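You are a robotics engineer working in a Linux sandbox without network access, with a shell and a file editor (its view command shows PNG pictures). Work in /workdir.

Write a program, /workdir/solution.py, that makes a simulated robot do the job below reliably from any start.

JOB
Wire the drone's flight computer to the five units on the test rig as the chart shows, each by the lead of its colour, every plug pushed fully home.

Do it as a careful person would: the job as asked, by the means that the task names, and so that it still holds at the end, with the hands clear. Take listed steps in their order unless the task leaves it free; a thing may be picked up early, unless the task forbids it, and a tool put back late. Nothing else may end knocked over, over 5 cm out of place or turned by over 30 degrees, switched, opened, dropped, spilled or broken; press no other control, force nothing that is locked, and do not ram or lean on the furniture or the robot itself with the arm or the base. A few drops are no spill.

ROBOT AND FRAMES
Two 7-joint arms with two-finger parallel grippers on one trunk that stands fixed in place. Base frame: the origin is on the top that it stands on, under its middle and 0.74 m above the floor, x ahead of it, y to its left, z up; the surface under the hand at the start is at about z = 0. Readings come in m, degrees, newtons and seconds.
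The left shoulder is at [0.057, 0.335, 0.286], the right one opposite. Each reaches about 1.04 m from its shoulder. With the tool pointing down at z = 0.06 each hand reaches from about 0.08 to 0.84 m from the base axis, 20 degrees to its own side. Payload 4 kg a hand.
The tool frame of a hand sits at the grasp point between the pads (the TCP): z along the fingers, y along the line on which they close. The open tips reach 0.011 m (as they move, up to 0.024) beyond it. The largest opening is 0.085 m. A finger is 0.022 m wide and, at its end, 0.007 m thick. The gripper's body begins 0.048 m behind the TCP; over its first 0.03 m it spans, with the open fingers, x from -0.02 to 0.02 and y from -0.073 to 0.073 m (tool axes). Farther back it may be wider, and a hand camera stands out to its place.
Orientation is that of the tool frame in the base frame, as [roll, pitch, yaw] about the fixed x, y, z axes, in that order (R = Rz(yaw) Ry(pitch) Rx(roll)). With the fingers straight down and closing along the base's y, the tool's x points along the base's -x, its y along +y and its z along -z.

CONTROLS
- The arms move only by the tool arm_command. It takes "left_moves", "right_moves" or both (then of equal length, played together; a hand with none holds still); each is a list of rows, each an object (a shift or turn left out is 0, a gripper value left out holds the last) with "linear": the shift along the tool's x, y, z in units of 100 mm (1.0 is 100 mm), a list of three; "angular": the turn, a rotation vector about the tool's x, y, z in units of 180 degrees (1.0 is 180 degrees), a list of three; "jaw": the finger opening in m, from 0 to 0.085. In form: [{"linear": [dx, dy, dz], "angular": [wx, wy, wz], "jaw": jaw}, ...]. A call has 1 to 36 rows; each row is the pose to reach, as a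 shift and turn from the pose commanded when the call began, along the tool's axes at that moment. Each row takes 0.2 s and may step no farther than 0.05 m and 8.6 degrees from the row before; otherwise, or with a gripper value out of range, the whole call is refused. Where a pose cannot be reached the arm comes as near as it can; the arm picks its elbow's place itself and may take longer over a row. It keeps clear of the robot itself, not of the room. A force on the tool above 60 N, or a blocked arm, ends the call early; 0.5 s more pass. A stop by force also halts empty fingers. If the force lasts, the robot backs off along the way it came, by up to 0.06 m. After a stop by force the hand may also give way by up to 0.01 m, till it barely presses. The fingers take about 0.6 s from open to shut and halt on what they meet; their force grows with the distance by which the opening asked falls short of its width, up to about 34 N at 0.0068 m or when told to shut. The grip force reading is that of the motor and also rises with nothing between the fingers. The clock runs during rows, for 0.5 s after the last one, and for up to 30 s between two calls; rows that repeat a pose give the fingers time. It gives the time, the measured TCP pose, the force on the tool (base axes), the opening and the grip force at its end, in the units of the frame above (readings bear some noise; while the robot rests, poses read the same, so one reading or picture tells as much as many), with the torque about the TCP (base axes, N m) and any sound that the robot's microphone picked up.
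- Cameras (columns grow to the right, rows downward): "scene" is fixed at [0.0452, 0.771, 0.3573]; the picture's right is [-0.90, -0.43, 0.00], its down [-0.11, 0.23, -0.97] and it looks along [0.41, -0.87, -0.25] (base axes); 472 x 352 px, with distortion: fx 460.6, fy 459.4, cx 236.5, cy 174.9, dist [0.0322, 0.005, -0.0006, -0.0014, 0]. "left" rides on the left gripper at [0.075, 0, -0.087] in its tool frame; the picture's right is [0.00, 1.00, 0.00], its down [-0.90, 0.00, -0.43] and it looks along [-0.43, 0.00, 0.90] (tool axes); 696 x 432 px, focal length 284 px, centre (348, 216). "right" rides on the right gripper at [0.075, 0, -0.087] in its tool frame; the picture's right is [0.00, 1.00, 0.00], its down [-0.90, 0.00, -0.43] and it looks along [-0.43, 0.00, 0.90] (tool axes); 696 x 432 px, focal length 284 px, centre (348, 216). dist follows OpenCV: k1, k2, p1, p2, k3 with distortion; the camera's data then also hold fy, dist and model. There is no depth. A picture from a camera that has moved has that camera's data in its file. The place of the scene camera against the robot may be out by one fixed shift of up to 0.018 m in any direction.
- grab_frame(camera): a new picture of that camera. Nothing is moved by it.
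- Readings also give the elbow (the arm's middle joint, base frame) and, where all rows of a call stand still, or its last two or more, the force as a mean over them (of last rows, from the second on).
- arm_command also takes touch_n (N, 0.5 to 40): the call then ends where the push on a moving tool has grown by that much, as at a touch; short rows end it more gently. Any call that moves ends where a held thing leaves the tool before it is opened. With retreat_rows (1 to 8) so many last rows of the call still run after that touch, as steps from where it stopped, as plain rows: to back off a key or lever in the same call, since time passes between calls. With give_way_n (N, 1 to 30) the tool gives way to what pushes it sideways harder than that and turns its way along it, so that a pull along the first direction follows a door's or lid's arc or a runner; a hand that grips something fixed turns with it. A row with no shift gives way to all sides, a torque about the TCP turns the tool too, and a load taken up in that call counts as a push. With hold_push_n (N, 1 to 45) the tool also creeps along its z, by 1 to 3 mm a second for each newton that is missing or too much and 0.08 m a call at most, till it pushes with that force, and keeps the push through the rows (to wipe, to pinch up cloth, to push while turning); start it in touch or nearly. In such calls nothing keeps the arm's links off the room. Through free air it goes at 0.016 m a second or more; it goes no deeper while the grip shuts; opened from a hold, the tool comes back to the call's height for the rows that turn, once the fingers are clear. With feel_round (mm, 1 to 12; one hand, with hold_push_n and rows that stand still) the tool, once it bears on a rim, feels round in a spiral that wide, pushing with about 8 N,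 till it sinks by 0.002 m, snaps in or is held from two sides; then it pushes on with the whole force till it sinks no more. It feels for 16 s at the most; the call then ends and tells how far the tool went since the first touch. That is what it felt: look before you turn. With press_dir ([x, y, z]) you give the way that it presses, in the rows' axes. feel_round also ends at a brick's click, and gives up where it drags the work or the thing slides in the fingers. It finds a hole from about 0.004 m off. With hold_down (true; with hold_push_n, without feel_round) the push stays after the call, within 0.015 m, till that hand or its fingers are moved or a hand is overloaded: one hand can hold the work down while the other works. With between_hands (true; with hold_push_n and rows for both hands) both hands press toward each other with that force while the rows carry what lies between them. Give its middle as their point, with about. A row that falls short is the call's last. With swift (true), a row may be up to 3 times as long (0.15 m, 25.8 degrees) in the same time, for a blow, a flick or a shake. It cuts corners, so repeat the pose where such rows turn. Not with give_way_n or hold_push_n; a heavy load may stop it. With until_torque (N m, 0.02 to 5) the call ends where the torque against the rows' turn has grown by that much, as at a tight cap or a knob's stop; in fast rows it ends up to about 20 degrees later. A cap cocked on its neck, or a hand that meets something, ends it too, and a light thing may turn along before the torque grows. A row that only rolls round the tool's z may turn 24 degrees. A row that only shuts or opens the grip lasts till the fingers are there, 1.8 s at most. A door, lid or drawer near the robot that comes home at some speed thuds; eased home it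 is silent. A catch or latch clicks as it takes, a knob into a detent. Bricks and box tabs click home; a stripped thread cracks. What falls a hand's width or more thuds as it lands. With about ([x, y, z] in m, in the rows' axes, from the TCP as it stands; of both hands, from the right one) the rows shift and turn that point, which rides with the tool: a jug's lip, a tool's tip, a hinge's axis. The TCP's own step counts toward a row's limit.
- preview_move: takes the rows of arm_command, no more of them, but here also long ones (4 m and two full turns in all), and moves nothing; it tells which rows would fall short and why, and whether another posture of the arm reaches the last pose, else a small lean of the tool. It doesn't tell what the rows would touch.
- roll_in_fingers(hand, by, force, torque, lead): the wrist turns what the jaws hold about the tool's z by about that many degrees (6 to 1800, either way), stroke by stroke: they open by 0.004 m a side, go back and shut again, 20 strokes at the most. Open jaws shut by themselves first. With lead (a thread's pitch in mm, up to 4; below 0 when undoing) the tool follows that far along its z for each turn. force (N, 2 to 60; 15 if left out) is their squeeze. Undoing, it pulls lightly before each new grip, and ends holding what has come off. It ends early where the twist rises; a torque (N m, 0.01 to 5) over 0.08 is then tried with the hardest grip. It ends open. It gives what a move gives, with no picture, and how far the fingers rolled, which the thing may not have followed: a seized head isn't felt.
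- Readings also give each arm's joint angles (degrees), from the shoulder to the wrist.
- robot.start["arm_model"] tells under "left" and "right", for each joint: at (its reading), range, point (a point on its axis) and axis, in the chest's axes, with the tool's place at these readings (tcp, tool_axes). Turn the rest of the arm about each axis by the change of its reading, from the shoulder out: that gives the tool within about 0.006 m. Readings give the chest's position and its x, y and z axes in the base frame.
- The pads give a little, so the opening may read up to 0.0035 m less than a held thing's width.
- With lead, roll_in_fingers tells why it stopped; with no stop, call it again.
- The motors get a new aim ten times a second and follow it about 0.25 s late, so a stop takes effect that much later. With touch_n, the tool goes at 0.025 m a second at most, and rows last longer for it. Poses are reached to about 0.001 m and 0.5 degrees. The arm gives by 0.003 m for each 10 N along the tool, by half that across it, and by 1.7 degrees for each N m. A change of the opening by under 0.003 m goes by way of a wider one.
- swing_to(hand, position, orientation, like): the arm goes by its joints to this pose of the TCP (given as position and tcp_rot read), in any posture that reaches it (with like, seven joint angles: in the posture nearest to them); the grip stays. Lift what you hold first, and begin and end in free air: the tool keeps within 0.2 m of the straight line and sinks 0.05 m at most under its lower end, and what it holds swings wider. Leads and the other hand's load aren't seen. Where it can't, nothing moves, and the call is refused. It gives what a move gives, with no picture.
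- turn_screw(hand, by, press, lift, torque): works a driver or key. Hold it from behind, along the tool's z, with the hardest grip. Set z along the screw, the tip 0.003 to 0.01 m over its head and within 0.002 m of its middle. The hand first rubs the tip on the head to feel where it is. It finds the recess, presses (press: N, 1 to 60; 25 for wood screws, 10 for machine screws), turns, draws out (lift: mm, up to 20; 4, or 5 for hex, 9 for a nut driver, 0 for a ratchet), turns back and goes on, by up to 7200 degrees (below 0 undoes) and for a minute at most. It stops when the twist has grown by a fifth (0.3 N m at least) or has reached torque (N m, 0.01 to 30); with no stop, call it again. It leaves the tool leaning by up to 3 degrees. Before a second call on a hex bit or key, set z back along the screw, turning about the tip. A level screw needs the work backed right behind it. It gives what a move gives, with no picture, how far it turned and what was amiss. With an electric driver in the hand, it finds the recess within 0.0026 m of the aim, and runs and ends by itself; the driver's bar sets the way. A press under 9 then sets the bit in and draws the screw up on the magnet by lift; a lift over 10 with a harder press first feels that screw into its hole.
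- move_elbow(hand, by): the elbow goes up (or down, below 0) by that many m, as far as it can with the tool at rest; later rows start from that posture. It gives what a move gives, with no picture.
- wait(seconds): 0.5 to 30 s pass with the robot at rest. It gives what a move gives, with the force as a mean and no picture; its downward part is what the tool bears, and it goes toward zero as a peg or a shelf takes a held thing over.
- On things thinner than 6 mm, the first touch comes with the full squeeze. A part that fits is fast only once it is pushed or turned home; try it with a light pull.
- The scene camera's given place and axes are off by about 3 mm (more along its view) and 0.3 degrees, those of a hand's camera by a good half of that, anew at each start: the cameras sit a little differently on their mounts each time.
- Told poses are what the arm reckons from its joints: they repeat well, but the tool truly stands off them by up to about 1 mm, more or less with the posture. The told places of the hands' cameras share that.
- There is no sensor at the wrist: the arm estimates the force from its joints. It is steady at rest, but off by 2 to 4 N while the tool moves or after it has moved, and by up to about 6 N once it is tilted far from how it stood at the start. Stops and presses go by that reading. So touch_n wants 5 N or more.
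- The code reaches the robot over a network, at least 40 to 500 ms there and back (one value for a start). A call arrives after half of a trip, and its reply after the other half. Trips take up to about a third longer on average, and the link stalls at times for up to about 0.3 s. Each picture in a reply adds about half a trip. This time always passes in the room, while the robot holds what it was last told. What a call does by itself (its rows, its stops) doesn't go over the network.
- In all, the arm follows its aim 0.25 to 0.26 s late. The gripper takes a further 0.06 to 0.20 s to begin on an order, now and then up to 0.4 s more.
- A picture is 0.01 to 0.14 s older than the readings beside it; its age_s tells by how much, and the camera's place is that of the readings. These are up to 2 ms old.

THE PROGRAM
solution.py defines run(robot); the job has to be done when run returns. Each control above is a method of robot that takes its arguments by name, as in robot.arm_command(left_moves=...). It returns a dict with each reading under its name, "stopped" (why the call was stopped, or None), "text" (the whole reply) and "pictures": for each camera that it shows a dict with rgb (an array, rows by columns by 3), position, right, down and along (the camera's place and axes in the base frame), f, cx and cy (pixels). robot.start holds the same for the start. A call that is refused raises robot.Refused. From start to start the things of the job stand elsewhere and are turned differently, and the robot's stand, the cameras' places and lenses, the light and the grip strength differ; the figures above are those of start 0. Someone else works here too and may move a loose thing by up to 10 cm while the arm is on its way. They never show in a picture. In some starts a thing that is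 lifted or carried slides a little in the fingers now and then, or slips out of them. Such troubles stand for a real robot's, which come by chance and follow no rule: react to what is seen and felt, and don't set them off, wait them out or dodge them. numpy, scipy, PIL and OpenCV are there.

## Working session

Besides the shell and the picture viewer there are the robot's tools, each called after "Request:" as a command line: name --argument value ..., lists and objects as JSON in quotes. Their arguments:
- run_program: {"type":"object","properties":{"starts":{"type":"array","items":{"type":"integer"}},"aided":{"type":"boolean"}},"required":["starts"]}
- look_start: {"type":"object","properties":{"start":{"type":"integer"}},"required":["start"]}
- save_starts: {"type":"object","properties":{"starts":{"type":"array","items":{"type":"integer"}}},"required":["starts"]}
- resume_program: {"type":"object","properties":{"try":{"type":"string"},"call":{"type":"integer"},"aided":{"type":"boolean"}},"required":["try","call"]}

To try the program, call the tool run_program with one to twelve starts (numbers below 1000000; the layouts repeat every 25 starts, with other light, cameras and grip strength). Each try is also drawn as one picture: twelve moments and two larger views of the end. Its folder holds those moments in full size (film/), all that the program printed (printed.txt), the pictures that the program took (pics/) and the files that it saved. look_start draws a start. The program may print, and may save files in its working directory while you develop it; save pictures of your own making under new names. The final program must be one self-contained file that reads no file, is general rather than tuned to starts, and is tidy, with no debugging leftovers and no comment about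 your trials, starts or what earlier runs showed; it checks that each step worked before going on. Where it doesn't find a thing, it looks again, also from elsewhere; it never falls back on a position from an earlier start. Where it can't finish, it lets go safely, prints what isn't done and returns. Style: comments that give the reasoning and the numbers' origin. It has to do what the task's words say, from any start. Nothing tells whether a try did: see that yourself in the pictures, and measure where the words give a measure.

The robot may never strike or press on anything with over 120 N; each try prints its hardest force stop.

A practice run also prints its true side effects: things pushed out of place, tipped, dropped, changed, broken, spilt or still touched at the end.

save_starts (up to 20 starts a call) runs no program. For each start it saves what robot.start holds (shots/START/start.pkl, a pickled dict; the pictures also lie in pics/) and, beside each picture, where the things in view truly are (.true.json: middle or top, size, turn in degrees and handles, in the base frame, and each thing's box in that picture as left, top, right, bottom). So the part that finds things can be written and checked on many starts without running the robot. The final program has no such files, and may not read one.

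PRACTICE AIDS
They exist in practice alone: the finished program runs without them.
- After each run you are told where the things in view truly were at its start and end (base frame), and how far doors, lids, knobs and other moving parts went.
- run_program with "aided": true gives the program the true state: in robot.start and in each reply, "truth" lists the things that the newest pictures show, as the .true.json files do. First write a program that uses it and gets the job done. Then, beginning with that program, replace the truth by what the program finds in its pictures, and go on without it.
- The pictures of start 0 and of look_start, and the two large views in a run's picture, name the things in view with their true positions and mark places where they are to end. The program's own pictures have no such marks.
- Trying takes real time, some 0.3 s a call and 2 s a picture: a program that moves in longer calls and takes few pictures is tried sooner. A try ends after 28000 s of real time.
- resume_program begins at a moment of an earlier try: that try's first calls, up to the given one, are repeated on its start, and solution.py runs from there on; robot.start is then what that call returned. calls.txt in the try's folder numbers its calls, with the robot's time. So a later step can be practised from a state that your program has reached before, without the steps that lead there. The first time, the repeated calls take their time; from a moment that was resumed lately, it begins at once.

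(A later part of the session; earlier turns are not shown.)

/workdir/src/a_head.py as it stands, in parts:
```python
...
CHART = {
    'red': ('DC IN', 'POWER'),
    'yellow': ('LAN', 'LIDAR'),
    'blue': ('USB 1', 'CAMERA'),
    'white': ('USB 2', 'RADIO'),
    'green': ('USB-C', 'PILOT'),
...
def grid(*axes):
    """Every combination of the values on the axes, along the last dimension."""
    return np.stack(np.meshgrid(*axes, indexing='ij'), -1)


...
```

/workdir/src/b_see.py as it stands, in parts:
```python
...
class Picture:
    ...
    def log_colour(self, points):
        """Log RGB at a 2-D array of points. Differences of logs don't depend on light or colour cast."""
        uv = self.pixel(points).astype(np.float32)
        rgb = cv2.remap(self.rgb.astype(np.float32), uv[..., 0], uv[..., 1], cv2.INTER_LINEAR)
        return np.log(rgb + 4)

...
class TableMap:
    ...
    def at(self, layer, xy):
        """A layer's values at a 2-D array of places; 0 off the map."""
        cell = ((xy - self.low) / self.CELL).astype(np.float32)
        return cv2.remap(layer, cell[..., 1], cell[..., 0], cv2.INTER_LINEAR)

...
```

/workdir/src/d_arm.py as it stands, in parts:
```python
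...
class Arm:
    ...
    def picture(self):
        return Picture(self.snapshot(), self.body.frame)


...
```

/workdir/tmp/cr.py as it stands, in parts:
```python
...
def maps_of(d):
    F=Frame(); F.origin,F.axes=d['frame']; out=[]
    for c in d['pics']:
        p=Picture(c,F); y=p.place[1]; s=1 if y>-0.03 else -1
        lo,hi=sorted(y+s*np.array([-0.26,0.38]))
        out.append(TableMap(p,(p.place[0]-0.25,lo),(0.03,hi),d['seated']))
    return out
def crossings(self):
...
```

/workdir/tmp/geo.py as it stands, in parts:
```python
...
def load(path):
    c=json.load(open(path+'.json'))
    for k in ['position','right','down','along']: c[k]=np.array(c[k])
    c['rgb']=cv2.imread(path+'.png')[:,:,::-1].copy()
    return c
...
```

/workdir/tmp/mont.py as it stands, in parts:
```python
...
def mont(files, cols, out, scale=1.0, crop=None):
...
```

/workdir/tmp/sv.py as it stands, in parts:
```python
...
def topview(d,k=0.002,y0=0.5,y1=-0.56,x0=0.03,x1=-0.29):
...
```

```bash
cd /workdir; cat src/f_job.py
```

```text
# ---------------------------------------------------------------------------------- the job

# Where the hands look at the table from, as (x, distance to either side, lean). At a lean of -20 the
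# camera looks almost straight down. The first view is the usual one; the second looks farther out
# and under the seated plugs, the third closer to the robot.
VIEWS = ((-0.01, 0.2, -20), (-0.07, 0.3, -5), (-0.11, 0.14, -20))
SURE = 0.55         # a plug that lies free matches its outline with 0.65 and more, a knot of cable with less

# A plug in a hand: its nose's tip lies ahead of the TCP and below it.
Held = namedtuple('Held', 'plug grasp width ahead below')


def lookout(arm, view):
    x, aside, lean = view
    return pose_of(x, np.mean(RIG_Y) + arm.sign * aside, 0.26, 0, lean)


def still_holds(held):
    return abs(held.grasp.arm.opening - held.width) < 0.002


class Job:
    def __init__(self, robot):
        self.body = Body(robot)
        self.planner = None
        self.seated = {}            # socket: the arm that filled it, and that arm's y when the plug was in
        self.pressed = False        # whether all plugs have had their last push
        self.one_handed = set()     # colours for which two hands at once didn't work
        self.missed = None          # the last plug that couldn't be gripped

    def rest_pose(self, arm):
        """Up and out to the arm's own side, and far enough ahead that the upper arm never passes upright."""
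        return pose_of(*self.body.frame.from_base([0.45, 0.55 * arm.sign, 0.33]), 25 * arm.sign)

    def rise(self, arm):
        """A pose straight above the hand, clear of the rig (0.135 high)."""
        pose = arm.aimed
        pose[2] = max(pose[2], 0.17)
        return pose

    def withdraw(self, *arms):
        self.body.move({arm: [self.rise(arm), self.rest_pose(arm)] for arm in arms})

    def find_rig(self):
        """Set the body's frame to the rig's. False if the rig isn't seen from anywhere."""
        body, arm = self.body, self.body.right
        for hand in body.arms:
            body.straighten(hand, self.rest_pose(hand))
        rough = spot_rig(body.robot.start['pictures']['right']) or spot_rig(body.robot.start['pictures']['left'])
        for x, y in ((0.35, -0.2), (0.35, -0.4), (0.35, 0.0), (0.5, -0.2)):
            if rough is None:
                body.move({arm: [pose_of(x, y, 0.38)], body.left: [self.rest_pose(body.left)]}, {arm: 0.085})
                rough = spot_rig(arm.snapshot())
        for _ in range(3):
            if rough is None:
                return False
            # From straight above, between the open fingers, the orange unit shows its top alone.
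            body.frame = rough
            body.move({arm: [pose_of(-0.04, SOCKET_Y['PILOT'], 0.26, 0, -20)], body.left: [self.rest_pose(body.left)]},
                      {arm: 0.085})
            data = arm.snapshot()
            closer = spot_rig(data)
            if closer is not None and np.linalg.norm(closer.origin - rough.origin) < 0.02:
                body.frame = square_up(closer, data)
                note('rig', body.frame.origin, body.frame.axes[1, 0] * 57.3)
                return True
            rough = closer
        return False

    def survey(self):
        """Look over the table with both hands until all ten plugs are accounted for. Returns a Planner."""
        body, maps = self.body, []
        for view in VIEWS:
            body.move({arm: [self.rise(arm), lookout(arm, view)] for arm in body.arms})
            for arm in body.arms:
                # The picture spans 0.39 to either side; toward the middle the other hand's takes over.
                low, high = sorted(arm.pose[1] + arm.sign * np.array([-0.26, 0.38]))
                maps.append(TableMap(arm.picture(), (view[0] - 0.29, low), (0.03, high), self.seated))
                body.straighten(arm, lookout(arm, view))
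            plugs, fallen = [], []
            for colour, sockets in CHART.items():
                filled = [socket for socket in sockets if socket in self.seated]
                fallen += [socket for socket in filled
                           if {table.holds(socket, colour) for table in maps} - {None} == {False}]
                if len(filled) < 2:
                    plugs += distinct([plug for table in maps for plug in table.plugs(colour)])[:2 - len(filled)]
            if not fallen and sum(plug.score > SURE for plug in plugs) + len(self.seated) == len(SOCKET_Y):
                break
            note('looking again', fallen, plugs)
        for socket in fallen:
            del self.seated[socket]
        return self.survey() if fallen else Planner(body.arms, maps, plugs, self.seated, self.one_handed)

    def look_closely(self, plug, grasp, make_way=True):
        """Hover over a grasp and map the table about it; meanwhile the other arm makes way."""
        arm, hover = grasp.arm, hover_pose(grasp_pose(plug, grasp))
        ways = {arm: [pose_of(*hover[:2], 0.17, *hover[3:]), hover] if arm.aimed[2] > 0.15 else [hover]}
        if make_way:
            ways[self.body.other(arm)] = [self.rest_pose(self.body.other(arm))]
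        self.body.move(ways, {arm: opening(plug, grasp)})
        return TableMap(arm.picture(), plug.xy - 0.11, plug.xy + 0.11, self.seated)

    def pick(self, move, second=False):
        """Find the plug again from close by, following it if it has shifted, and grip it. Returns a Held or None."""
        plug, grasp = move.plug, move.grasp
        other = self.body.other(grasp.arm)
        self.missed = plug
        for _ in range(3):
            table = self.look_closely(plug, grasp, not second)
            # The first of two plugs, once moved, may have pulled the second along.
            close = [p for p in table.plugs(plug.colour)
                     if p.score > SURE and np.linalg.norm(p.xy - plug.xy) < (0.08 if second else 0.025)]
            note('close', close)
            if not close or second and abs(close[0].xy[1] - other.pose[1]) < APART - 0.04:
                return None
            options = [g for g in self.planner.grasps(close[0], [grasp.arm], spare=0.0)
                       if g.lean == grasp.lean and reverse(g) == reverse(grasp)]
            if not options:
                return None
            shift = grasp_pose(close[0], options[0]) - grasp_pose(plug, grasp)
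            plug, grasp = close[0], options[0]
            if np.linalg.norm(shift[:2]) < 0.012 and abs(shift[3]) < 20:
                break
        else:
            return None
        # A cable lying across the plug would be caught between the pads and carried along.
        note('covered', table.covers(plug))
        if table.covers(plug) > 20:
            return None
        # The fingertips pass over a cable that lies close beside it.
        across = np.arange(SHAPE[plug.colour].width / 2 + 0.003, opening(plug, grasp) / 2 + 0.008, 0.001)
        fingers = footprint(plug.xy - grasp.back * heading(plug.yaw), plug.yaw + grasp.turn,
                            np.arange(-0.012, 0.0121, 0.001), np.r_[-across, across])
        crowded = (table.at(np.maximum(table.others(plug.colour), table.layers[plug.colour]), fingers) > 0.5).sum()
        note('crowded', crowded)
        held = self.take(plug, grasp, CABLE + 0.0005 if crowded > 15 else 0.0015)
        if held:
            self.missed = None
        return held

    def take(self, plug, grasp, gap):
        """Come down from the hover, to gap above the table, and grip. Returns a Held or None."""
        arm, shape = grasp.arm, SHAPE[plug.colour]
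        pose = arm.corrected(grasp_pose(plug, grasp, gap))
        if not arm.move(pose + pose_of(z=0.02), jaw=opening(plug, grasp)):
            return None
        if not arm.move(pose, step=0.005, touch_n=10) and arm.pose[2] > pose[2] + 0.002:
            note('landed on something', arm.pose - pose)
            return None
        arm.grip(0.0)
        note('grip', arm.opening)
        mark('shut', arm)
        widths = [CABLE] if by_cable(grasp) else [shape.width, shape.height]
        width = min(widths, key=lambda width: abs(arm.opening - width))
        if abs(arm.opening - width) > (0.003 if by_cable(grasp) else 0.0015):
            arm.grip(opening(plug, grasp))
            return None
        return Held(plug._replace(on_edge=width != widths[0]), grasp, arm.opening, grasp.back + shape.tip,
                    arm.pose[2] - shape.height / 2)

    def draw_out(self, stuck):
        """Draw a plug that can't be gripped into the open by its cable. False if there is no way to."""
        planner, colour, end = self.planner, stuck.colour, stuck.xy
        stretches = np.vstack([table.stretches(colour) for table in planner.maps])
        for x, y, yaw in sorted(stretches, key=lambda s: np.linalg.norm(s[:2] - end))[::5]:
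            back = np.linalg.norm(end - [x, y])
            if not BODY + 0.008 < back < 0.13:
                continue
            yaw = yaw if heading(yaw) @ (end - [x, y]) > 0 else wrap(yaw + 180)
            plug = Plug(colour, [x, y] + back * heading(yaw), yaw)
            grasps = planner.grasps(plug, planner.arms, backs=[back])
            planner.replace(end, plug)
            moves = grasps and planner.to_spot(plug, planner.arms, grasps=grasps)
            planner.replace(plug.xy, stuck)
            if moves:
                break
        else:
            return False
        grasp, spot = moves[0].grasp, moves[0].spot
        stretches = self.look_closely(plug, grasp).stretches(colour)
        stretches = stretches[np.linalg.norm(stretches[:, :2] - [x, y], axis=1) < 0.012]
        note('draw out', plug, back, spot, len(stretches))
        if len(stretches):
            yaw += np.mean(wrap(2 * (stretches[:, 2] - yaw)) / 2)
            plug = Plug(colour, stretches[:, :2].mean(0) + back * heading(yaw), yaw)
            held = self.take(plug, grasp, 0.0005)
            if held:
                grasp.arm.move(grasp.arm.aimed + pose_of(*-0.025 * heading(yaw), 0.003), step=0.01)
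                self.lay_down(held, spot, 0.07)
        return True

    def carry(self, goals, height):
        """Lift, cross behind the seated plugs and come down to just above the goals."""
        ways = {}
        for arm, goal in goals.items():
            start = arm.aimed
            over = [start + share * (goal - start) for share in (0.15, 0.85)]
            for pose in over:
                pose[0], pose[2] = min(pose[0], -0.07), height
            lifted = start.copy()
            lifted[2] = max(start[2], min(height, 0.09))    # finished cables arch up to 0.06
            ways[arm] = [lifted, *over, goal + pose_of(-0.005, 0, 0.03)]
        self.body.move(ways, step=0.03)

    def lay_down(self, held, spot, height):
        grasp = held.grasp._replace(turn=reverse(held.grasp))
        arm = grasp.arm
        pose = grasp_pose(spot, grasp)
        pose[2] = max(pose[2], held.below + SHAPE[spot.colour].height / 2) + 0.0005
        self.carry({arm: pose}, height)
        if arm.loaded:
            arm.move(pose + pose_of(z=0.008), step=0.03)
            arm.move(pose, step=0.004, touch_n=10)
        mark('laid', arm)
        arm.grip(held.width + 0.008)

    def put_back(self, held):
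        """Lay a plug on a clear spot near the hand."""
        arm, planner = held.grasp.arm, self.planner
        here = held.plug._replace(xy=arm.pose[:2], yaw=0)
        planner.replace(held.plug.xy, here)
        moves = planner.to_spot(here, planner.arms, grasps=[held.grasp._replace(turn=reverse(held.grasp))])
        self.lay_down(held, moves[0].spot if moves else here._replace(xy=np.array([-0.08, here.xy[1]])), 0.095)

    def roll_over(self, held, side):
        """A plug that stood on edge is tipped well past its balance (30 degrees) and let go, to fall flat."""
        arm = held.grasp.arm
        pose = arm.aimed
        middle = pose[:3] + 0.017 * tool_axes(pose)[:, 2]
        middle[0], middle[2] = min(middle[0], -0.08), 0.019     # the lower finger then just clears the table
        for roll in (55 * side, -55 * side):
            tipped = pose_of(*middle, *pose[3:5], roll)
            tipped[:3] -= 0.017 * tool_axes(tipped)[:, 2]
            if arm.reaches(tipped) and has_room(tipped, 0.025, self.seated):
                arm.move(pose + pose_of(z=0.04), tipped + pose_of(z=0.04), tipped + pose_of(z=0.008), step=0.02)
                arm.move(tipped, step=0.004, touch_n=10)
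                arm.grip(held.width + 0.008)
                arm.move(hover_pose(tipped), hover_pose(pose), step=0.02)
                return
        self.put_back(held)

    def plug_in(self, held, socket):
        """From just above the socket's front: line up by eye, feel for the mouth and push until the plug snaps in."""
        arm, colour = held.grasp.arm, held.plug.colour
        shift = 0
        # A socket takes a plug up to 7 degrees askew. One that was picked with its tail propped up on a
        # cable points down, one that has slid in the fingers may point either way.
        for lean in (0, 12, -10):
            if not still_holds(held):
                note('lost', arm.opening)
                break
            start = socket_pose(socket, held.ahead, held.below, lean)
            if lean == 0:
                arm.move(start, step=0.02)
                offset = socket_offset(arm.picture(), colour, arm.pose[:3] - [0, 0, held.below])
                shift = 0 if offset is None else arm.pose[1] + offset - SOCKET_Y[socket]
            if not arm.move(arm.corrected(start + pose_of(0.003, shift)), step=0.02):
                break
            mark('push', arm)
            self.body.log = ''
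            arm.move(arm.aimed + pose_of(0.005), step=0.002, touch_n=8)
            # The latch takes 12 to 14 N; from about 22 N the plug slides in the fingers.
            arm.move(arm.aimed, arm.aimed, hold_push_n=18, feel_round=6, press_dir=tool_axes(start)[0].tolist())
            note('push', lean, round((arm.pose[0] - start[0] - STAND_OFF) * 1000, 1), 'snap' in self.body.log)
            if 'snap' in self.body.log:
                self.seated[socket], self.pressed = (arm, arm.pose[1]), False
                self.release(arm, colour)
                return
            arm.move(arm.aimed - pose_of(arm.aimed[0] - start[0]), step=0.004)
        if arm.loaded:
            self.put_back(held)

    def release(self, arm, colour):
        """Let go of a seated plug, with the fingers opened too little to touch its neighbours."""
        arm.move(arm.pose, jaw=SHAPE[colour].width + 0.005)
        arm.move(arm.aimed + pose_of(-0.004, 0, 0.05))

    def press_home(self):
        """The latches give by 0.002 when a cable is tugged, so in the end every plug is pushed in once more."""
        for arm in self.body.arms:
            self.withdraw(self.body.other(arm))
            for socket in sorted(self.seated, key=SOCKET_Y.get):
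                filled_by, y = self.seated[socket]
                if filled_by is not arm:
                    continue
                colour = next(colour for colour in CHART if socket in CHART[colour])
                shape = SHAPE[colour]
                pose = pose_of(shape.depth - shape.tip - BACK - 0.001, y, SOCKET_Z + 0.02)
                over = [pose_of(*pose[:2], 0.17)] if arm.aimed[2] > 0.15 else []
                arm.move(*over, pose + pose_of(z=0.05), pose + pose_of(z=0.02), jaw=shape.width + 0.009)
                if arm.move(arm.corrected(pose), step=0.005, touch_n=10) or arm.pose[2] < pose[2] + 0.004:
                    arm.grip(0.0)
                    arm.move(arm.aimed + pose_of(0.014), step=0.001, touch_n=14)
                note('press', socket, arm.opening, round((arm.pose[0] - pose[0]) * 1000, 1), arm.force.round())
                self.release(arm, colour)
        self.pressed = True

    def with_one_hand(self, move):
        held = self.pick(move)
        if held and held.plug.on_edge:
            self.roll_over(held, 1)
        elif held and move.socket:
            self.carry({held.grasp.arm: socket_pose(move.socket, held.ahead, held.below)}, move.height)
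            self.plug_in(held, move.socket)
        elif held:
            self.lay_down(held, move.spot, move.height)

    def with_both_hands(self, first, second):
        arm, other = first.grasp.arm, second.grasp.arm
        one = self.pick(first)
        if one is None:
            return
        if one.plug.on_edge:
            self.roll_over(one, 1)
            return
        # Make room for the second hand: over the finished cables, then so low that the other plug lies flat.
        y = arm.sign * max(arm.sign * arm.aimed[1], arm.sign * second.plug.xy[1] + APART)
        arm.move(arm.aimed + pose_of(z=0.065), pose_of(-0.08, y, 0.1, 20 * arm.sign),
                 pose_of(-0.08, y, 0.075, 20 * arm.sign), step=0.025)
        two = self.pick(second, second=True) if still_holds(one) else None
        if two is None or two.plug.on_edge:
            note('one hand after all')
            self.one_handed.add(first.plug.colour)
            if two:
                other.grip(two.width + 0.008)
            self.withdraw(other)
            self.lay_down(one, first.plug, 0.095)
            return
        # The unit's plug goes in first; meanwhile the other hand waits on the computer's side.
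        port, unit = CHART[first.plug.colour]
        leader, trailer = (one, two) if first.socket == unit else (two, one)
        self.carry({leader.grasp.arm: socket_pose(unit, leader.ahead, leader.below),
                    trailer.grasp.arm: pose_of(-0.08, SOCKET_Y[unit] + trailer.grasp.arm.sign * APART, 0.08)}, first.height)
        self.plug_in(leader, unit)
        self.withdraw(leader.grasp.arm)
        if trailer.grasp.arm.loaded:
            self.carry({trailer.grasp.arm: socket_pose(port, trailer.ahead, trailer.below)}, 0.11)
            self.plug_in(trailer, port)

    def advance(self):
        """Survey the table and do the next thing. False once there is nothing left that can be done."""
        planner = self.planner = self.survey()
        missed, self.missed = self.missed, None
        for colour in CHART:
            moves = planner.next_moves(colour) or []
            mark('plan', (planner.plugs, moves))
            if moves:   # a plug that couldn't be gripped and still lies as it did is not tried the same way again
                stuck = [move.plug for move in moves if missed and np.linalg.norm(move.plug.xy - missed.xy) < 0.008]
            else:
                stuck = sorted(planner.loose(colour), key=lambda plug: len(planner.grasps(plug, planner.arms)))
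            if any(self.draw_out(plug) for plug in stuck):
                return True
            if moves:
                (self.with_one_hand if len(moves) == 1 else self.with_both_hands)(*moves)
                return True
        if self.pressed:
            return False
        self.press_home()
        return True

    def let_go(self):
        """Set down whatever the hands still hold, in front of the rig."""
        for arm in self.body.arms:
            if arm.loaded:
                x, y, z, yaw = arm.aimed[:4]
                arm.move(pose_of(min(x, -0.07), y, z, yaw), pose_of(min(x, -0.07), y, TIP + 0.002, yaw), step=0.005, touch_n=10)
                arm.grip(arm.opening + 0.008)

    def work(self):
        if not self.find_rig():
            print('The rig was not found.')
            return
        blocks = 0
        for _ in range(32):     # the five leads take 16 rounds at most if nothing slips
            try:
                if blocks == 3 or not self.advance():
                    return
            except (Blocked, self.body.robot.Refused) as trouble:
                print(f'Interrupted: {trouble}')
                blocks += 1
                self.let_go()


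def run(robot):
    job = Job(robot)
    try:
        job.work()
        job.withdraw(*job.body.arms)
    except (Blocked, robot.Refused) as trouble:
        print(f'The arms cannot go on: {trouble}')
    for colour, sockets in CHART.items():
        for socket in sockets:
            if socket not in job.seated:
                print(f'Not done: the {colour} lead is not plugged into {socket}.')
```

```bash
cd /workdir; cat src/z_dev.py; cat tmp/cr.py; cat tmp/lg.sh; cat tmp/sv.py; cat tmp/t_plan.py; ls tmp | head -100; ls
```

```text
import pickle, traceback, time
REC=[]; LINES=[]; STATE={}
def fmt(a):
    if isinstance(a,Plug): return f"{a.colour[0]}({a.xy[0]*1e3:.0f},{a.xy[1]*1e3:.0f},{a.yaw:.0f}{'E' if a.on_edge else ''}|{a.score*100:.0f})"
    if isinstance(a,np.ndarray): return np.array2string(a,precision=4,suppress_small=True)
    if isinstance(a,(list,tuple)): return '['+' '.join(map(fmt,a))+']'
    if isinstance(a,(float,np.floating)): return f'{a:.4g}'
    return str(a)
def note(*a):
    if a[0] in('covered','crowded') and a[1]<10: return
    LINES.append('    '+' '.join(map(fmt,a)))
def mark(tag,a):
    if tag=='plan':
        plugs,ms=a
        if not ms and STATE['job'].planner is STATE.get('pl'): return
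        if not ms and len(STATE['job'].seated)<10: return
        STATE['pl']=STATE['job'].planner; m=ms and ms[0]; STATE['n']=STATE.get('n',-1)+1
        REC.append(dict(tag='plan',plugs=[tuple(p) for p in plugs],pics=STATE['pics'][-2:],frame=(STATE['job'].body.frame.origin,STATE['job'].body.frame.axes),seated=set(STATE['job'].seated),move=m and (tuple(m.plug),m.socket,m.spot and tuple(m.spot)),call=STATE['calls']))
        LINES.append(f"#{STATE['n']} t={STATE.get('clock',0):.0f} c{STATE['calls']} "+(' + '.join(f"{fmt(m.plug)} -> {m.socket or fmt(m.spot)} {m.grasp.arm.side[0]}{fmt(tuple(m.grasp[1:]))} h{m.height}" for m in ms) if m else 'none')+'   | '+' '.join(map(fmt,plugs)))
    if tag in('shut','push'): note('J',*np.round(a.joints).astype(int))
    if tag!='plan' and STATE.get('aided'):
        r=STATE['robot'].grab_frame(camera=a.side); F=a.body.frame; p=a.pose
        REC.append(dict(tag=tag,pic=r['pictures'][a.side],pose=p,truth=r['truth'],w=a.opening,frame=(F.origin,F.axes)))
        tip=p[:3]+0.02*tool_axes(p)[:,2]
        for t in r['truth']:
            d=F.from_base(t['centre'])-tip
            if 'plug' in t['name'] and np.linalg.norm(d)<0.015: note(tag,'true',np.r_[d[:2]@heading(p[3]),d[:2]@heading(p[3]+90),d[2]]*1e3//0.1/10,'tilt',t['tilt'],'yaw',round(wrap(2*(t['yaw']+90-p[3]))/2))
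class Spy:
    def __init__(s,r): s._r=r
    def __getattr__(s,n):
        f=getattr(s._r,n)
        if n in('start','Refused'): return f
        def g(**k):
            r=f(**k); STATE['calls']+=1
            if n=='grab_frame': STATE['pics'].append(r['pictures'][k['camera']])
            STATE['clock']=r.get('clock',STATE.get('clock',0))
            if n!='grab_frame':
                ex=[l[:200].replace(' tool went since the first touch','') for l in r['text'].split('\n') if l and not l.startswith(('left_','right_','chest','clock','left joints','right joints','stops so','heard: snap')) and 'changed by as much' not in l and 'it sank and' not in l]
                if ex: note('!',f"c{STATE['calls']}",*ex)
            return r
        return g
def run_dev(robot):
    STATE.update(calls=0,pics=[],aided='truth' in robot.start); STATE['robot']=robot=Spy(robot)
    init=Job.__init__
    def spy_init(s,r): init(s,r); STATE['job']=s
    Job.__init__=spy_init
    try: run_real(robot)
    except Exception: LINES.append(traceback.format_exc()); print('CRASH')
    if STATE['aided']:
        T={}; job=STATE['job']; job.body.move({a:[lookout(a,VIEWS[0])] for a in job.body.arms})
        for c in('left','right'):
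            for t in robot.grab_frame(camera=c)['truth']:
                if 'plug' in t['name']: T[tuple(np.round(t['centre'],3))]=t
        LINES.append('END '+' '.join(f"{t['name'][0]}{t['centre'][0]:.3f}/{t['tilt']}" for t in T.values()))
    open('log.txt','w').write('\n'.join(LINES)+'\n'); pickle.dump(REC,open('rec.pkl','wb'))
    print('cycles',STATE.get('n'),'t',STATE.get('clock'))
run_real=run; run=run_dev
import sys; sys.argv=sys.argv[:1]+sys.argv[1:]
from sv import *
from itertools import combinations
from scipy.spatial import cKDTree
def maps_of(d):
    F=Frame(); F.origin,F.axes=d['frame']; out=[]
    for c in d['pics']:
        p=Picture(c,F); y=p.place[1]; s=1 if y>-0.03 else -1
        lo,hi=sorted(y+s*np.array([-0.26,0.38]))
        out.append(TableMap(p,(p.place[0]-0.25,lo),(0.03,hi),d['seated']))
    return out
def crossings(self):
    found=[]
    for lower,layer in self.layers.items():
        count,labels,stats,_=cv2.connectedComponentsWithStats((layer>0.6).astype(np.uint8))
        pieces=[np.argwhere(labels==k) for k in range(1,count) if stats[k,cv2.CC_STAT_AREA]>=20]
        for one,two in combinations(pieces,2):
            distance,index=cKDTree(one).query(two)
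            if distance.min()>25: continue
            near=distance<distance.min()+1
            a,b=one[index[near]],two[near]
            gap=self.low+self.CELL*(a[:,None]+np.array([0.35,0.5,0.65])[:,None]*(b-a)[:,None])
            share={c:float(self.at(l,gap).mean()) for c,l in self.layers.items()}
            upper=max((c for c in share if c!=lower),key=share.get)
            if share[upper]>0.05: found.append((upper,lower,gap.mean((0,1)),share[upper],share[lower],distance.min()))
    return found
if __name__=='__main__':
    R=pickle.load(open('firsts.pkl','rb'))
    for s in sorted(R):
        out=[]
        for k,t in enumerate(maps_of(R[s])):
            out+=[f"{'LR'[k]}:{u[0]}/{l[0]}({xy[0]*1e3:.0f},{xy[1]*1e3:.0f}) {a:.2f} {b:.2f} d{d:.0f}" for u,l,xy,a,b,d in crossings(t)]
        if out: print(s,' | '.join(out))
#!/bin/bash
# lg.sh run from to : compact log
python3 - "$@" <<'P'
import sys,re
L=open(f'/workdir/runs/{sys.argv[1]}/log.txt').read().split('\n')
a=int(sys.argv[2]) if len(sys.argv)>2 else -1; b=int(sys.argv[3]) if len(sys.argv)>3 else 99
n=-1; out=''
for l in L:
    if l.startswith('#'):
        n=int(l[1:].split()[0]); l=l.split('   |')[0] if '-a' not in sys.argv else l
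        if a<=n<=b: out+='\n'+l
    elif a<=n<=b and l.strip() and 'changed by as much' not in l:
        l=l.strip().replace('the force on the tool passed its limit at 60 N','60N').replace('(the readings are from after the stop)','').replace('the commanded pose is now the mea','').replace('stopped in ','').replace(' true ','T').replace(' tilt ','t').replace(' yaw ','y')
        out+=' ; '+re.sub(r'\s+',' ',l)[:130]
print(out)
P
"""sv.py run first last : survey montage"""
import sys,pickle; sys.path.insert(0,'..')
from solution import *
from mont import *
def topview(d,k=0.002,y0=0.5,y1=-0.56,x0=0.03,x1=-0.29):
    F=Frame(); F.origin,F.axes=d['frame']
    ys=np.arange(y0,y1,-k); pts=grid(np.arange(x0,x1,-k),ys,[0.005])[:,:,0]
    a=[]
    for c in d['pics'][:2]:
        c=dict(c); c['rgb']=cv2.GaussianBlur(c['rgb'],(0,0),max(0.3,k/0.003)); a.append(np.exp(Picture(c,F).log_colour(pts))-4)
    im=np.where((ys>-0.03)[None,:,None],a[0],a[-1]).clip(0,255).astype(np.uint8)[:,:,::-1].copy()
    px=lambda xy:(int((y0-xy[1])/k),int((x0-xy[0])/k))
    m=d['move']
    if m:
        cv2.circle(im,px(m[0][1]),int(0.024/k),(255,0,255),1); cv2.drawMarker(im,px(socket_xy(m[1]) if m[1] else m[2][1]),(255,0,255),cv2.MARKER_CROSS,8)
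    return im
if __name__=='__main__':
    D=[d for d in pickle.load(open(f'../runs/{sys.argv[1]}/rec.pkl','rb')) if d['tag']=='plan']
    idx=eval(sys.argv[2]); kw=eval('dict('+(sys.argv[3] if len(sys.argv)>3 else '')+')'); ims=[]
    for i in idx:
        if i<len(D): im=topview(D[i],**kw); cv2.putText(im,str(i%len(D)),(3,im.shape[0]-4),0,0.5,(255,255,255)); ims.append(im)
    mont(ims,max(1,1620//ims[0].shape[1]),'m1.png')
import sys,time; sys.path.insert(0,'..')
from solution import *
from data import LAY
import pickle
class FakeMap:
    CELL=0.001; low=np.array([-0.3,-0.6]); seen=np.ones((330,1160),bool); at=TableMap.at; others=TableMap.others; clutter=TableMap.clutter; _blank=TableMap._blank
    def __init__(s,seated):
        s.layers={c:np.zeros((330,1160),np.float32) for c in CHART}
        for c,ss in CHART.items():
            if set(ss)<=seated:
                a,b=sorted(SOCKET_Y[k] for k in ss); d=0.05+np.sqrt(0.172**2-((b-a)/2)**2)
                P=np.array([(0,a),(-0.06,a),(-d,(a+b)/2),(-0.06,b),(0,b)]); cv2.polylines(s.layers[c],[((P-s.low)*1000).astype(np.int32)[:,::-1].copy()],False,1,4)
st=pickle.load(open('../shots/0/start.pkl','rb'))
class R: start=st
for s in map(int,sys.argv[1:]) if sys.argv[1:] else range(25):
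    fx,yc,P=LAY[s]; b=Body(R); b.frame=Frame(fx,yc)
    plugs=[Plug(c,np.array(p[:2])-[fx,yc],y) for c,p,y in P]; seated=set(); out=[]; t0=time.time()
    if len(plugs)<10: continue
    for k in range(24):
        pl=Planner(b.arms,[FakeMap(seated)],plugs,seated,set()); ms=next(filter(None,map(pl.next_moves,CHART)),None)
        if not ms: break
        o=[]
        for m in ms:
            plugs=[p for p in plugs if p is not m.plug]
            g=m.grasp; x=(f"{g.arm.side[0].upper()}"+(f"t{g.turn}" if g.turn else '')+(f"l{g.lean}" if g.lean else '')+('^' if m.height>0.1 and len(ms)==1 else ''))
            if m.socket: seated.add(m.socket); o.append(f"{m.socket.replace(' ','')[:4].lower()}{x}")
            else: plugs.append(m.spot); o.append(f"{m.plug.colour[0]}({m.spot.xy[0]*100:.0f},{m.spot.xy[1]*100:.0f}){x}")
        out.append('+'.join(o))
    print(s,len(out),len(seated),f'{time.time()-t0:.0f}s',' '.join(out))
avg.py
col.py
cr.py
data.py
dbg.py
first.py
firsts.pkl
geo.py
kin.py
lay.pkl
lay.py
lg.sh
m1.png
m2.png
mont.py
rough.py
seq.py
sv.py
t_plan.py
t_plug.py
t_rig.py
t_rig2.py
base.py
build.sh
exp3.py
pics
runs
shots
solution.py
src
src_v1
src_v2
start0
tmp
```

```bash
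cd /workdir/tmp; python3 cr.py; cat first.py; cat mont.py; python3 - <<'P'
from sv import *
R=pickle.load(open('firsts.pkl','rb'))
ims=[]
for s in (21,23,24,8,4,2):
    d=dict(R[s]); d['move']=None
    ys=[p[1][1] for p in d['plugs']]
    im=topview(d,k=0.0013,y0=max(ys)+0.05,y1=max(ys)+0.05-0.69,x0=0.02,x1=-0.33); cv2.putText(im,str(s),(3,im.shape[0]-4),0,0.6,(255,255,255)); ims.append(im)
mont(ims,3,'m1.png')
P
```

```text
0 L:b/g(-215,162) 0.97 0.00 d8
2 L:r/y(-271,-13) 0.70 0.00 d6
3 L:y/r(-145,-75) 1.00 0.00 d9 | R:y/r(-204,-117) 0.99 0.00 d8 | R:y/r(-148,-81) 1.00 0.00 d9
4 R:r/w(-230,-184) 0.51 0.00 d12
6 L:y/b(-227,37) 0.89 0.00 d8
7 R:y/r(-140,-137) 0.35 0.00 d25 | R:r/y(-250,-146) 0.05 0.00 d5
11 L:b/y(-224,106) 0.90 0.00 d10 | L:b/y(-162,129) 0.74 0.00 d12
13 L:b/y(-253,56) 0.88 0.00 d9
16 L:y/r(-265,-43) 1.00 0.00 d13
18 L:r/y(-227,9) 0.68 0.00 d6 | R:r/y(-227,13) 0.07 0.00 d5
21 R:w/r(-212,-211) 0.88 0.00 d8 | R:r/w(-124,-189) 0.88 0.00 d11
23 L:y/r(-144,-25) 1.00 0.00 d12 | L:r/y(-234,-5) 0.16 0.00 d5 | R:y/r(-155,-29) 1.00 0.00 d11 | R:r/y(-237,-8) 0.76 0.00 d6
24 L:y/r(-182,-65) 1.00 0.00 d16 | L:r/y(-229,-60) 0.72 0.00 d6 | R:y/r(-196,-60) 0.95 0.00 d24 | R:r/y(-237,-60) 0.76 0.00 d8
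import sys,glob,re,os; sys.argv=['']
from sv import *
def firsts():
    R={}
    for f in sorted(glob.glob('../runs/01[12578]_start*/rec.pkl')):
        s=int(re.search(r'start(\d+)',f)[1])
        D=[d for d in pickle.load(open(f,'rb')) if d['tag']=='plan']
        if D: R[s%25]=D[0]
    return R
if __name__=='__main__':
    R=firsts(); pickle.dump(R,open('firsts.pkl','wb')); ims=[]
    for s in sorted(R):
        im=topview(R[s],k=0.002,y0=0.40,y1=-0.40,x0=0.01,x1=-0.28); cv2.putText(im,str(s),(3,14),0,0.5,(0,0,0),2); ims.append(im)
    mont(ims,4,'m1.png'); print(sorted(R))
import sys, cv2, numpy as np
def mont(files, cols, out, scale=1.0, crop=None):
    ims=[]
    for f in files:
        im=cv2.imread(f) if isinstance(f,str) else f
        if crop: im=im[crop[1]:crop[3],crop[0]:crop[2]]
        im=cv2.resize(im,None,fx=scale,fy=scale,interpolation=cv2.INTER_CUBIC if scale>1 else cv2.INTER_AREA)
        ims.append(im)
    h=max(i.shape[0] for i in ims); w=max(i.shape[1] for i in ims)
    rows=(len(ims)+cols-1)//cols
    M=np.zeros((rows*h,cols*w,3),np.uint8)
    for k,i in enumerate(ims):
        r,c=divmod(k,cols); M[r*h:r*h+i.shape[0],c*w:c*w+i.shape[1]]=i
    cv2.imwrite(out,M)
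```

View /workdir/tmp/m1.png

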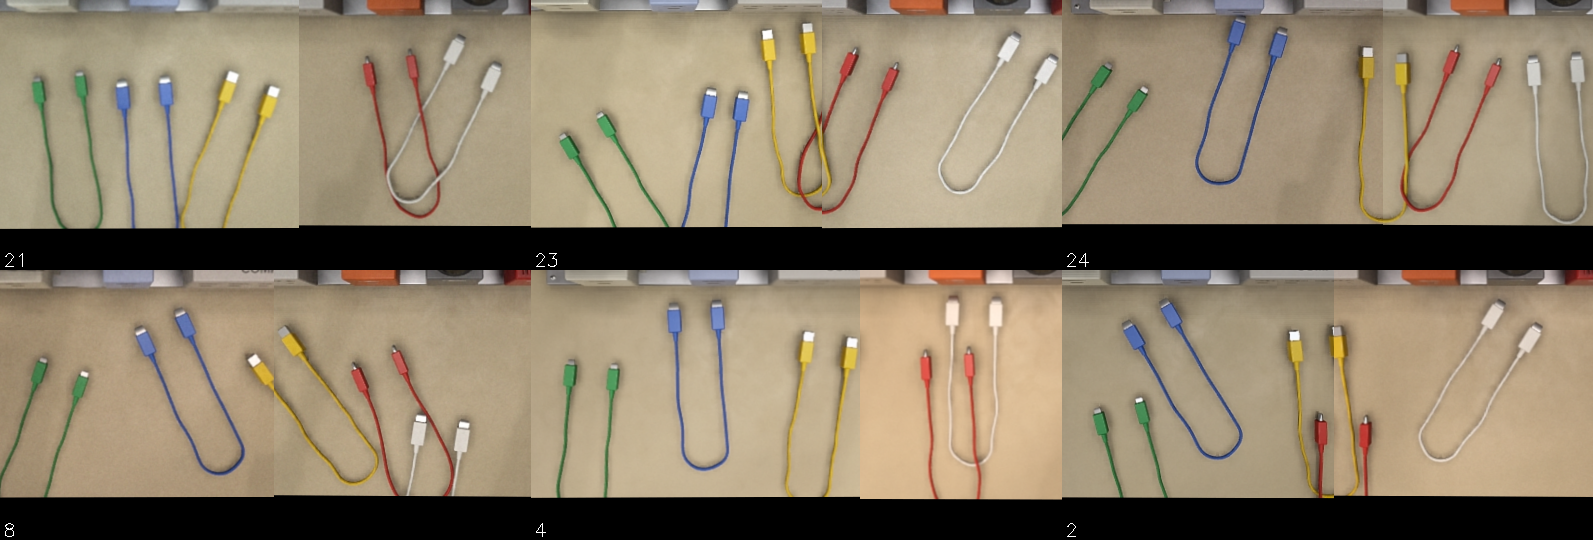

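```bash
cd /workdir; ls runs | tail -50 | tr '\n' ' '; cd tmp; cat > under.py <<'P'
import glob,re
from cr import *
for f in sorted(glob.glob('../runs/01[2578]_start*/rec.pkl')):
    D=[d for d in pickle.load(open(f,'rb')) if d['tag']=='plan']; out=[]
    for i,d in enumerate(D):
        if not d['move']: continue
        m=d['move'][0][0]
        loose={c for c in CHART if not set(CHART[c])&set(d['seated'])}
        cs=[c for t in maps_of(d) for c in crossings(t) if c[1]==m and c[0] in loose and c[3]>0.45]
        if cs: out.append(f"#{i} {m[0]}>{d['move'][1] or 'spot'} under "+','.join(f"{c[0][0]}({c[2][0]*1e3:.0f},{c[2][1]*1e3:.0f})" for c in cs))
    print(f.split('/')[2],len(D),' ; '.join(out))
P
python3 under.py
```

```text
002_start1 004_start0 005_start0 006_start0 007_start0 008_start12 008_start16 008_start20 008_start5 009_start0 009_start12 009_start16 010_start0 010_start16 010_start9 011_start0 011_start16 011_start6 011_start9 012_start0 012_start13 012_start16 012_start2 012_start20 012_start9 013_start16 014_start13 015_start101 015_start103 015_start104 015_start105 015_start107 015_start108 016_start108 017_start110 017_start111 017_start112 017_start114 017_start115 017_start117 018_start118 018_start119 018_start121 018_start122 018_start123 018_start124 018_start133 012_start0 16 
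012_start13 15 #4 y>LIDAR under b(-253,55)
012_start16 17 #2 r>DC IN under y(-269,15),y(-265,13) ; #5 r>POWER under y(-238,-77),y(-232,-74)
012_start2 14 
012_start20 16 
012_start9 17 
015_start101 16 
015_start103 15 #0 r>DC IN under y(-145,-75),y(-204,-117),y(-148,-81)
015_start104 15 
015_start105 15 
015_start107 17 #1 y>spot under r(-189,-74)
015_start108 32 #3 w>spot under r(-256,-270) ; #4 r>DC IN under w(-195,-288) ; #5 r>POWER under w(-160,-232) ; #15 r>DC IN under y(-136,-219),w(-125,-260) ; #16 r>DC IN under y(-168,-223),w(-145,-279)
017_start110 18 
017_start111 18 #4 y>LIDAR under b(-223,106),b(-162,130)
017_start112 15 
017_start114 15 
017_start115 17 
017_start117 15 
018_start118 20 #0 y>spot under r(-227,9) ; #1 y>spot under r(-233,2),r(-236,5) ; #2 r>DC IN under y(-234,-46),y(-172,-68) ; #3 y>spot under r(-207,-1)
018_start119 17 
018_start121 32 #0 r>DC IN under w(-212,-211)
018_start122 15 
018_start123 7 #0 r>DC IN under y(-144,-25),y(-155,-29) ; #3 r>POWER under y(-214,-24),y(-213,-45),y(-156,-23),y(-218,-26)
018_start124 18 #0 y>spot under r(-229,-60),r(-237,-60) ; #1 y>spot under r(-228,-57),r(-237,-56) ; #2 r>DC IN under y(-199,-61),y(-209,-60) ; #5 r>POWER under y(-180,-48),y(-190,-47)
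```

```bash
cd /workdir/tmp; cat > cz.py <<'P'
from cr import *
R=pickle.load(open('firsts.pkl','rb')); ims=[]
C={'red':(0,0,255),'yellow':(0,255,255),'green':(0,255,0),'blue':(255,0,0),'white':(255,255,255)}
for s,k,xy in [(7,1,(-250,-146)),(7,1,(-140,-137)),(18,0,(-227,9)),(18,1,(-227,13)),(23,0,(-234,-5)),(23,1,(-237,-8)),(24,0,(-205,-60)),(4,1,(-230,-184)),(21,1,(-212,-190)),(2,0,(-261,-13))]:
    t=maps_of(R[s])[k]; xy=np.array(xy)/1000
    pts=grid(xy[0]+np.arange(0.04,-0.04,-0.00025),xy[1]+np.arange(0.02,-0.02,-0.00025),[0.005])[:,:,0]
    im=(np.exp(t.picture.log_colour(pts))-4).clip(0,255).astype(np.uint8)[:,:,::-1].copy()
    L=sum(t.at(l,pts[...,:2])[...,None]*np.array(C[c]) for c,l in t.layers.items()).clip(0,255).astype(np.uint8)
    cv2.putText(im,str(s),(3,14),0,0.5,(0,0,0),1); ims.append(np.vstack([im,L]))
mont(ims,10,'m1.png')
P
python3 cz.py
```

```text
(no output)
```

View /workdir/tmp/m1.png

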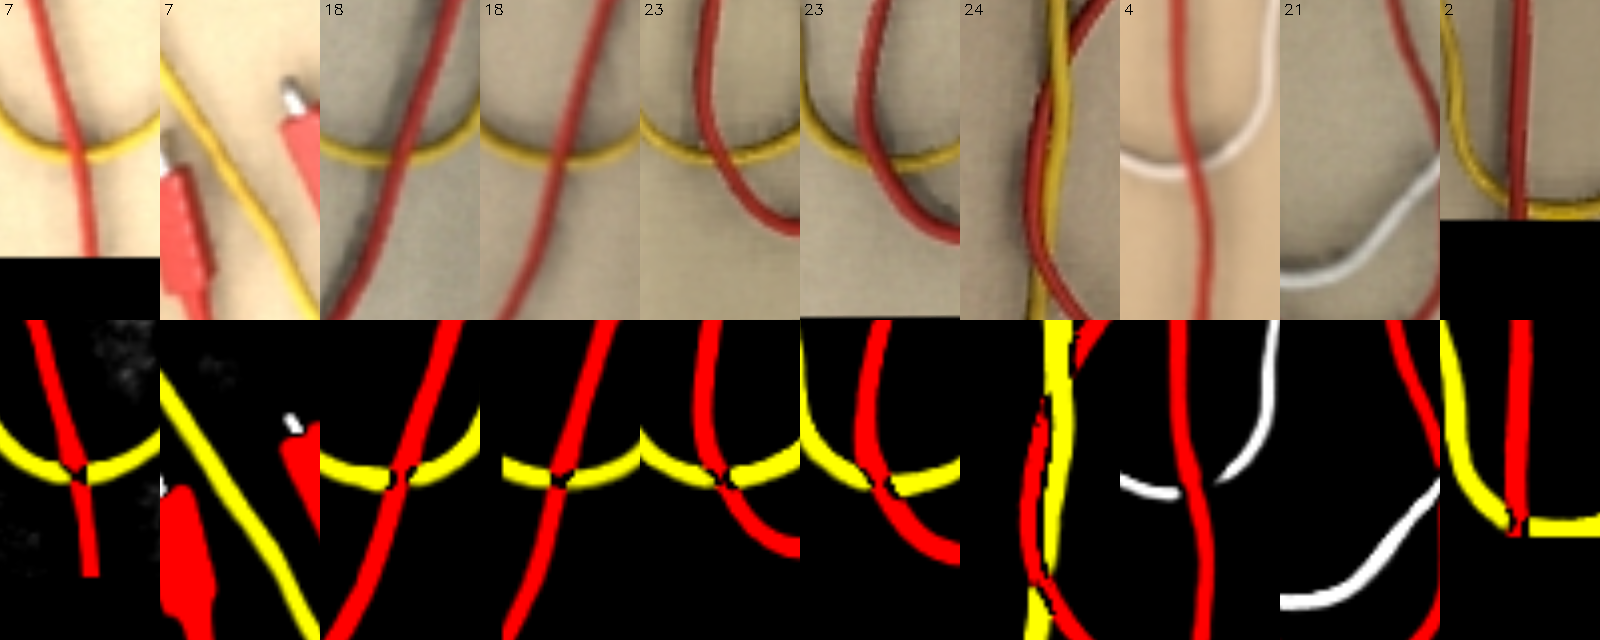

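```bash
cd /workdir/runs/018_start133; ls | head; wc -l calls.txt; ls pics | tail -3; head -c 600 calls.txt; echo; awk '{print $1,$2,$3,$4,$5}' calls.txt | grep -n grab | tail -3; cat printed.txt | head -20 | cut -c1-200; ls ../018_start123; cd /workdir; tmp/lg.sh 018_start123 0 9 | cut -c1-700
```

```text
calls.txt
film
film.png
pics
printed.txt
solution.py
2260 calls.txt
329_left.png
333_left.json
333_left.png
1 4.2 s swing_to
2 5.7 s arm_command
3 5.9 s grab_frame
4 9.8 s arm_command
5 10.0 s grab_frame
6 10.4 s grab_frame
7 15.3 s arm_command
8 15.5 s grab_frame
9 16.9 s arm_command
10 18.6 s arm_command
11 19.7 s arm_command
12 19.9 s grab_frame
13 22.3 s arm_command
14 23.2 s arm_command
15 24.6 s arm_command
16 24.8 s grab_frame
17 26.0 s arm_command
18 29.3 s arm_command
19 29.5 s grab_frame
20 29.9 s grab_frame
21 34.0 s arm_command
22 34.3 s grab_frame
23 35.6 s arm_command
24 37.3 s arm_command
25 38.6 s arm_command
26 38.8 s grab_frame
27 41.1 s arm_command
28 42.0 s arm_command
29 43.1 s 
288:288 417.4 s grab_frame 
290:290 427.5 s grab_frame 
294:294 432.2 s grab_frame 
CRASH
Traceback (most recent call last):
  File "solution.py", line 1276, in run_dev
    T={}; job=STATE['job']; job.body.move({a:[lookout(a,VIEWS[0])] for a in job.body.arms})
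                            ~~~~~~~~~~~~~^^^^^^^^^^^^^^^^^^^^^^^^^^^^^^^^^^^^^^^^^^^^^^^^^^
  File "solution.py", line 524, in move
    return bool(rest) and self.move(dict(zip(ways, np.swapaxes(rest, 0, 1))), jaws, step)
                          ~~~~~~~~~^^^^^^^^^^^^^^^^^^^^^^^^^^^^^^^^^^^^^^^^^^^^^^^^^^^^^^
  File "solution.py", line 524, in move
    return bool(rest) and self.move(dict(zip(ways, np.swapaxes(rest, 0, 1))), jaws, step)
                          ~~~~~~~~~^^^^^^^^^^^^^^^^^^^^^^^^^^^^^^^^^^^^^^^^^^^^^^^^^^^^^^
  File "solution.py", line 524, in move
    return bool(rest) and self.move(dict(zip(ways, np.swapaxes(rest, 0, 1))), jaws, step)
                          ~~~~~~~~~^^^^^^^^^^^^^^^^^^^^^^^^^^^^^^^^^^^^^^^^^^^^^^^^^^^^^^
  File "solution.py", line 510, in move
calls.txt
film
film.png
log.txt
pics
printed.txt
rec.pkl
solution.py

#0 t=9 c6 r(-63,-67,-20|94) -> DC IN r[0 0 0.005] h0.2 ; close [r(-61,-65,-23|98)] ; grip 0.012 ; J 16 44 -33 112 41 35 82 ; shutT[3.5 0. 1. ]t90y0 ; socket 2.4 -0.2 -1.3 0.97 ; J 9 45 -42 108 42 44 106 ; pushT[3.6 0.6 0.9]t93y0 ; ! c19 the right: [0.0071, 0.0002, 0.0013] ; push 0 15.4 True
#1 t=34 c24 w(-72,-322,-31|82) -> w(-80,-463,-20|100) r[0 0 0.005] h0.095 ; close [w(-71,-320,-30|99)] ; grip 0.0172 ; J -20 37 -27 131 47 22 103 ; shutT[ 4.7 0.2 -0.7]t90y0 ; laidT[ 4.9 0. -0.2]t90y0
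#2 t=53 c38 w(-39,-278,9|91) -> w(-65,-400,0|100) r[0 0 0.005] h0.095 ; close [w(-39,-277,12|100)] ; grip 0.0172 ; J -23 44 -42 124 56 34 132 ; shutT[ 5.8 -0.7 0.5]t90y-1 ; laidT[ 6.2 -0.6 0.8]t90y0
#3 t=72 c52 r(-74,-132,-17|98) -> POWER r[0 0 0.005] h0.095 ; close [r(-72,-131,-20|98)] ; grip 0.012 ; J 7 42 -34 121 46 31 85 ; shutT[4.3 0.4 1.1]t90y1 ; socket 1.4 -0.8 -1.3 0.92 ; J -39 41 -47 122 50 39 138 ; pushT[ 4.1 -0.2 0.8]t90y0 ; ! c65 the right: [0.0066, 0.0, 0.0009] ; push 0 12.9 True
#4 t=97 c70 y(-21,-6,41|93) -> y(-140,-8,0|100) r[-20 12 0.005] h0.095 ; close [y(-19,-6,45|94)]
#5 t=106 c75 y(-21,-6,41|94) -> y(-140,-8,0|100) r[-20 12 0.005] h0.095 ; draw out y(-20,-7,40|100) 0.0368 y(-140,-8,0|100) 23 ; grip 0.0024 ; J 8 54 -50 106 55 48 136 ; ! c88 heard: thud
#6 t=125 c90 y(-71,9,74|99) -> LAN l[0 0 0.005] h0.095 ; close [y(-68,14,76|95)] ; grip 0.0152 ; J 25 48 -33 103 39 41 24 ; shutT[ 5.2 -0.2 1.1]t91y-1 ; socket 2.2 2 1.1 0.91 ; J 18 57 -53 90 51 60 94 ; pushT[4.8 0.1 0.9]t91y0 ; ! c103 the left: [0.0066, -0.0004, 0.001] ; push 0 18.3 True ; draw out y(-44,-43,40|100) 0.03631 y(-65,20,0|100) 0 ; draw out y(-46,-46,40|100) 0.0368 y(-65,20,0|100) 0 ; draw out y(-45,-43,40|100) 0.03732 y(-65,20,0|100) 0 ; draw out y(-44,-40,40|100) 0.03691 y(-65,20,0|100) 0 ; draw out y(-45,-43,40|100) 0.03754 y(-65,20,0|100) 0 ; draw out y(-44,-41,40|100) 0.03691 y(-65,20,0|100) 0 ; draw out y(-40,-37,40|100) 0.03619 y(-65,20,0|100) 0 ; draw out y(-44,-41,40|10
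```

```bash
cd /workdir/runs/018_start133; sed -n '280,305p' calls.txt | tr '\n' ';'; ls pics | tail -12 | tr '\n' ' '; python3 - <<'P'
import json,glob
for f in sorted(glob.glob('pics/*.json'))[-6:]:
    d=json.load(open(f)); print(f,[round(v,3) for v in d['position']],[round(v,2) for v in d['along']],[round(v,2) for v in d['right']])
P
```

```text
280 411.0 s arm_command;281 411.3 s grab_frame;282 411.7 s grab_frame;283 413.8 s arm_command;284 414.0 s grab_frame;285 414.4 s grab_frame;286 416.8 s arm_command;287 417.0 s grab_frame;288 417.4 s grab_frame;289 427.3 s arm_command;290 427.5 s grab_frame;291 428.8 s arm_command;292 430.5 s arm_command;293 432.0 s arm_command;294 432.2 s grab_frame;295 433.8 s arm_command;296 438.1 s arm_command;297 439.0 s arm_command;298 439.9 s arm_command;299 440.8 s arm_command;300 441.8 s arm_command;301 442.7 s arm_command;302 443.6 s arm_command;303 444.5 s arm_command;304 445.5 s arm_command;305 446.4 s arm_command;322_left.json 322_left.png 323_right.json 323_right.png 326_left.json 326_left.png 327_right.json 327_right.png 329_left.json 329_left.png 333_left.json 333_left.png pics/322_left.json [0.312, 0.258, 0.354] [0.35, -0.0, -0.94] [-0.0, 1.0, -0.0]
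pics/323_right.json [0.311, -0.344, 0.354] [0.34, 0.01, -0.94] [-0.01, 1.0, 0.0]
pics/326_left.json [0.299, 0.097, 0.368] [0.09, 0.0, -1.0] [-0.01, 1.0, 0.0]
pics/327_right.json [0.296, -0.184, 0.369] [0.1, 0.01, -1.0] [-0.01, 1.0, 0.01]
pics/329_left.json [0.285, -0.367, 0.189] [-0.38, 0.21, -0.9] [-0.5, -0.87, 0.0]
pics/333_left.json [0.282, -0.366, 0.112] [-0.37, 0.21, -0.9] [-0.49, -0.87, -0.0]
```

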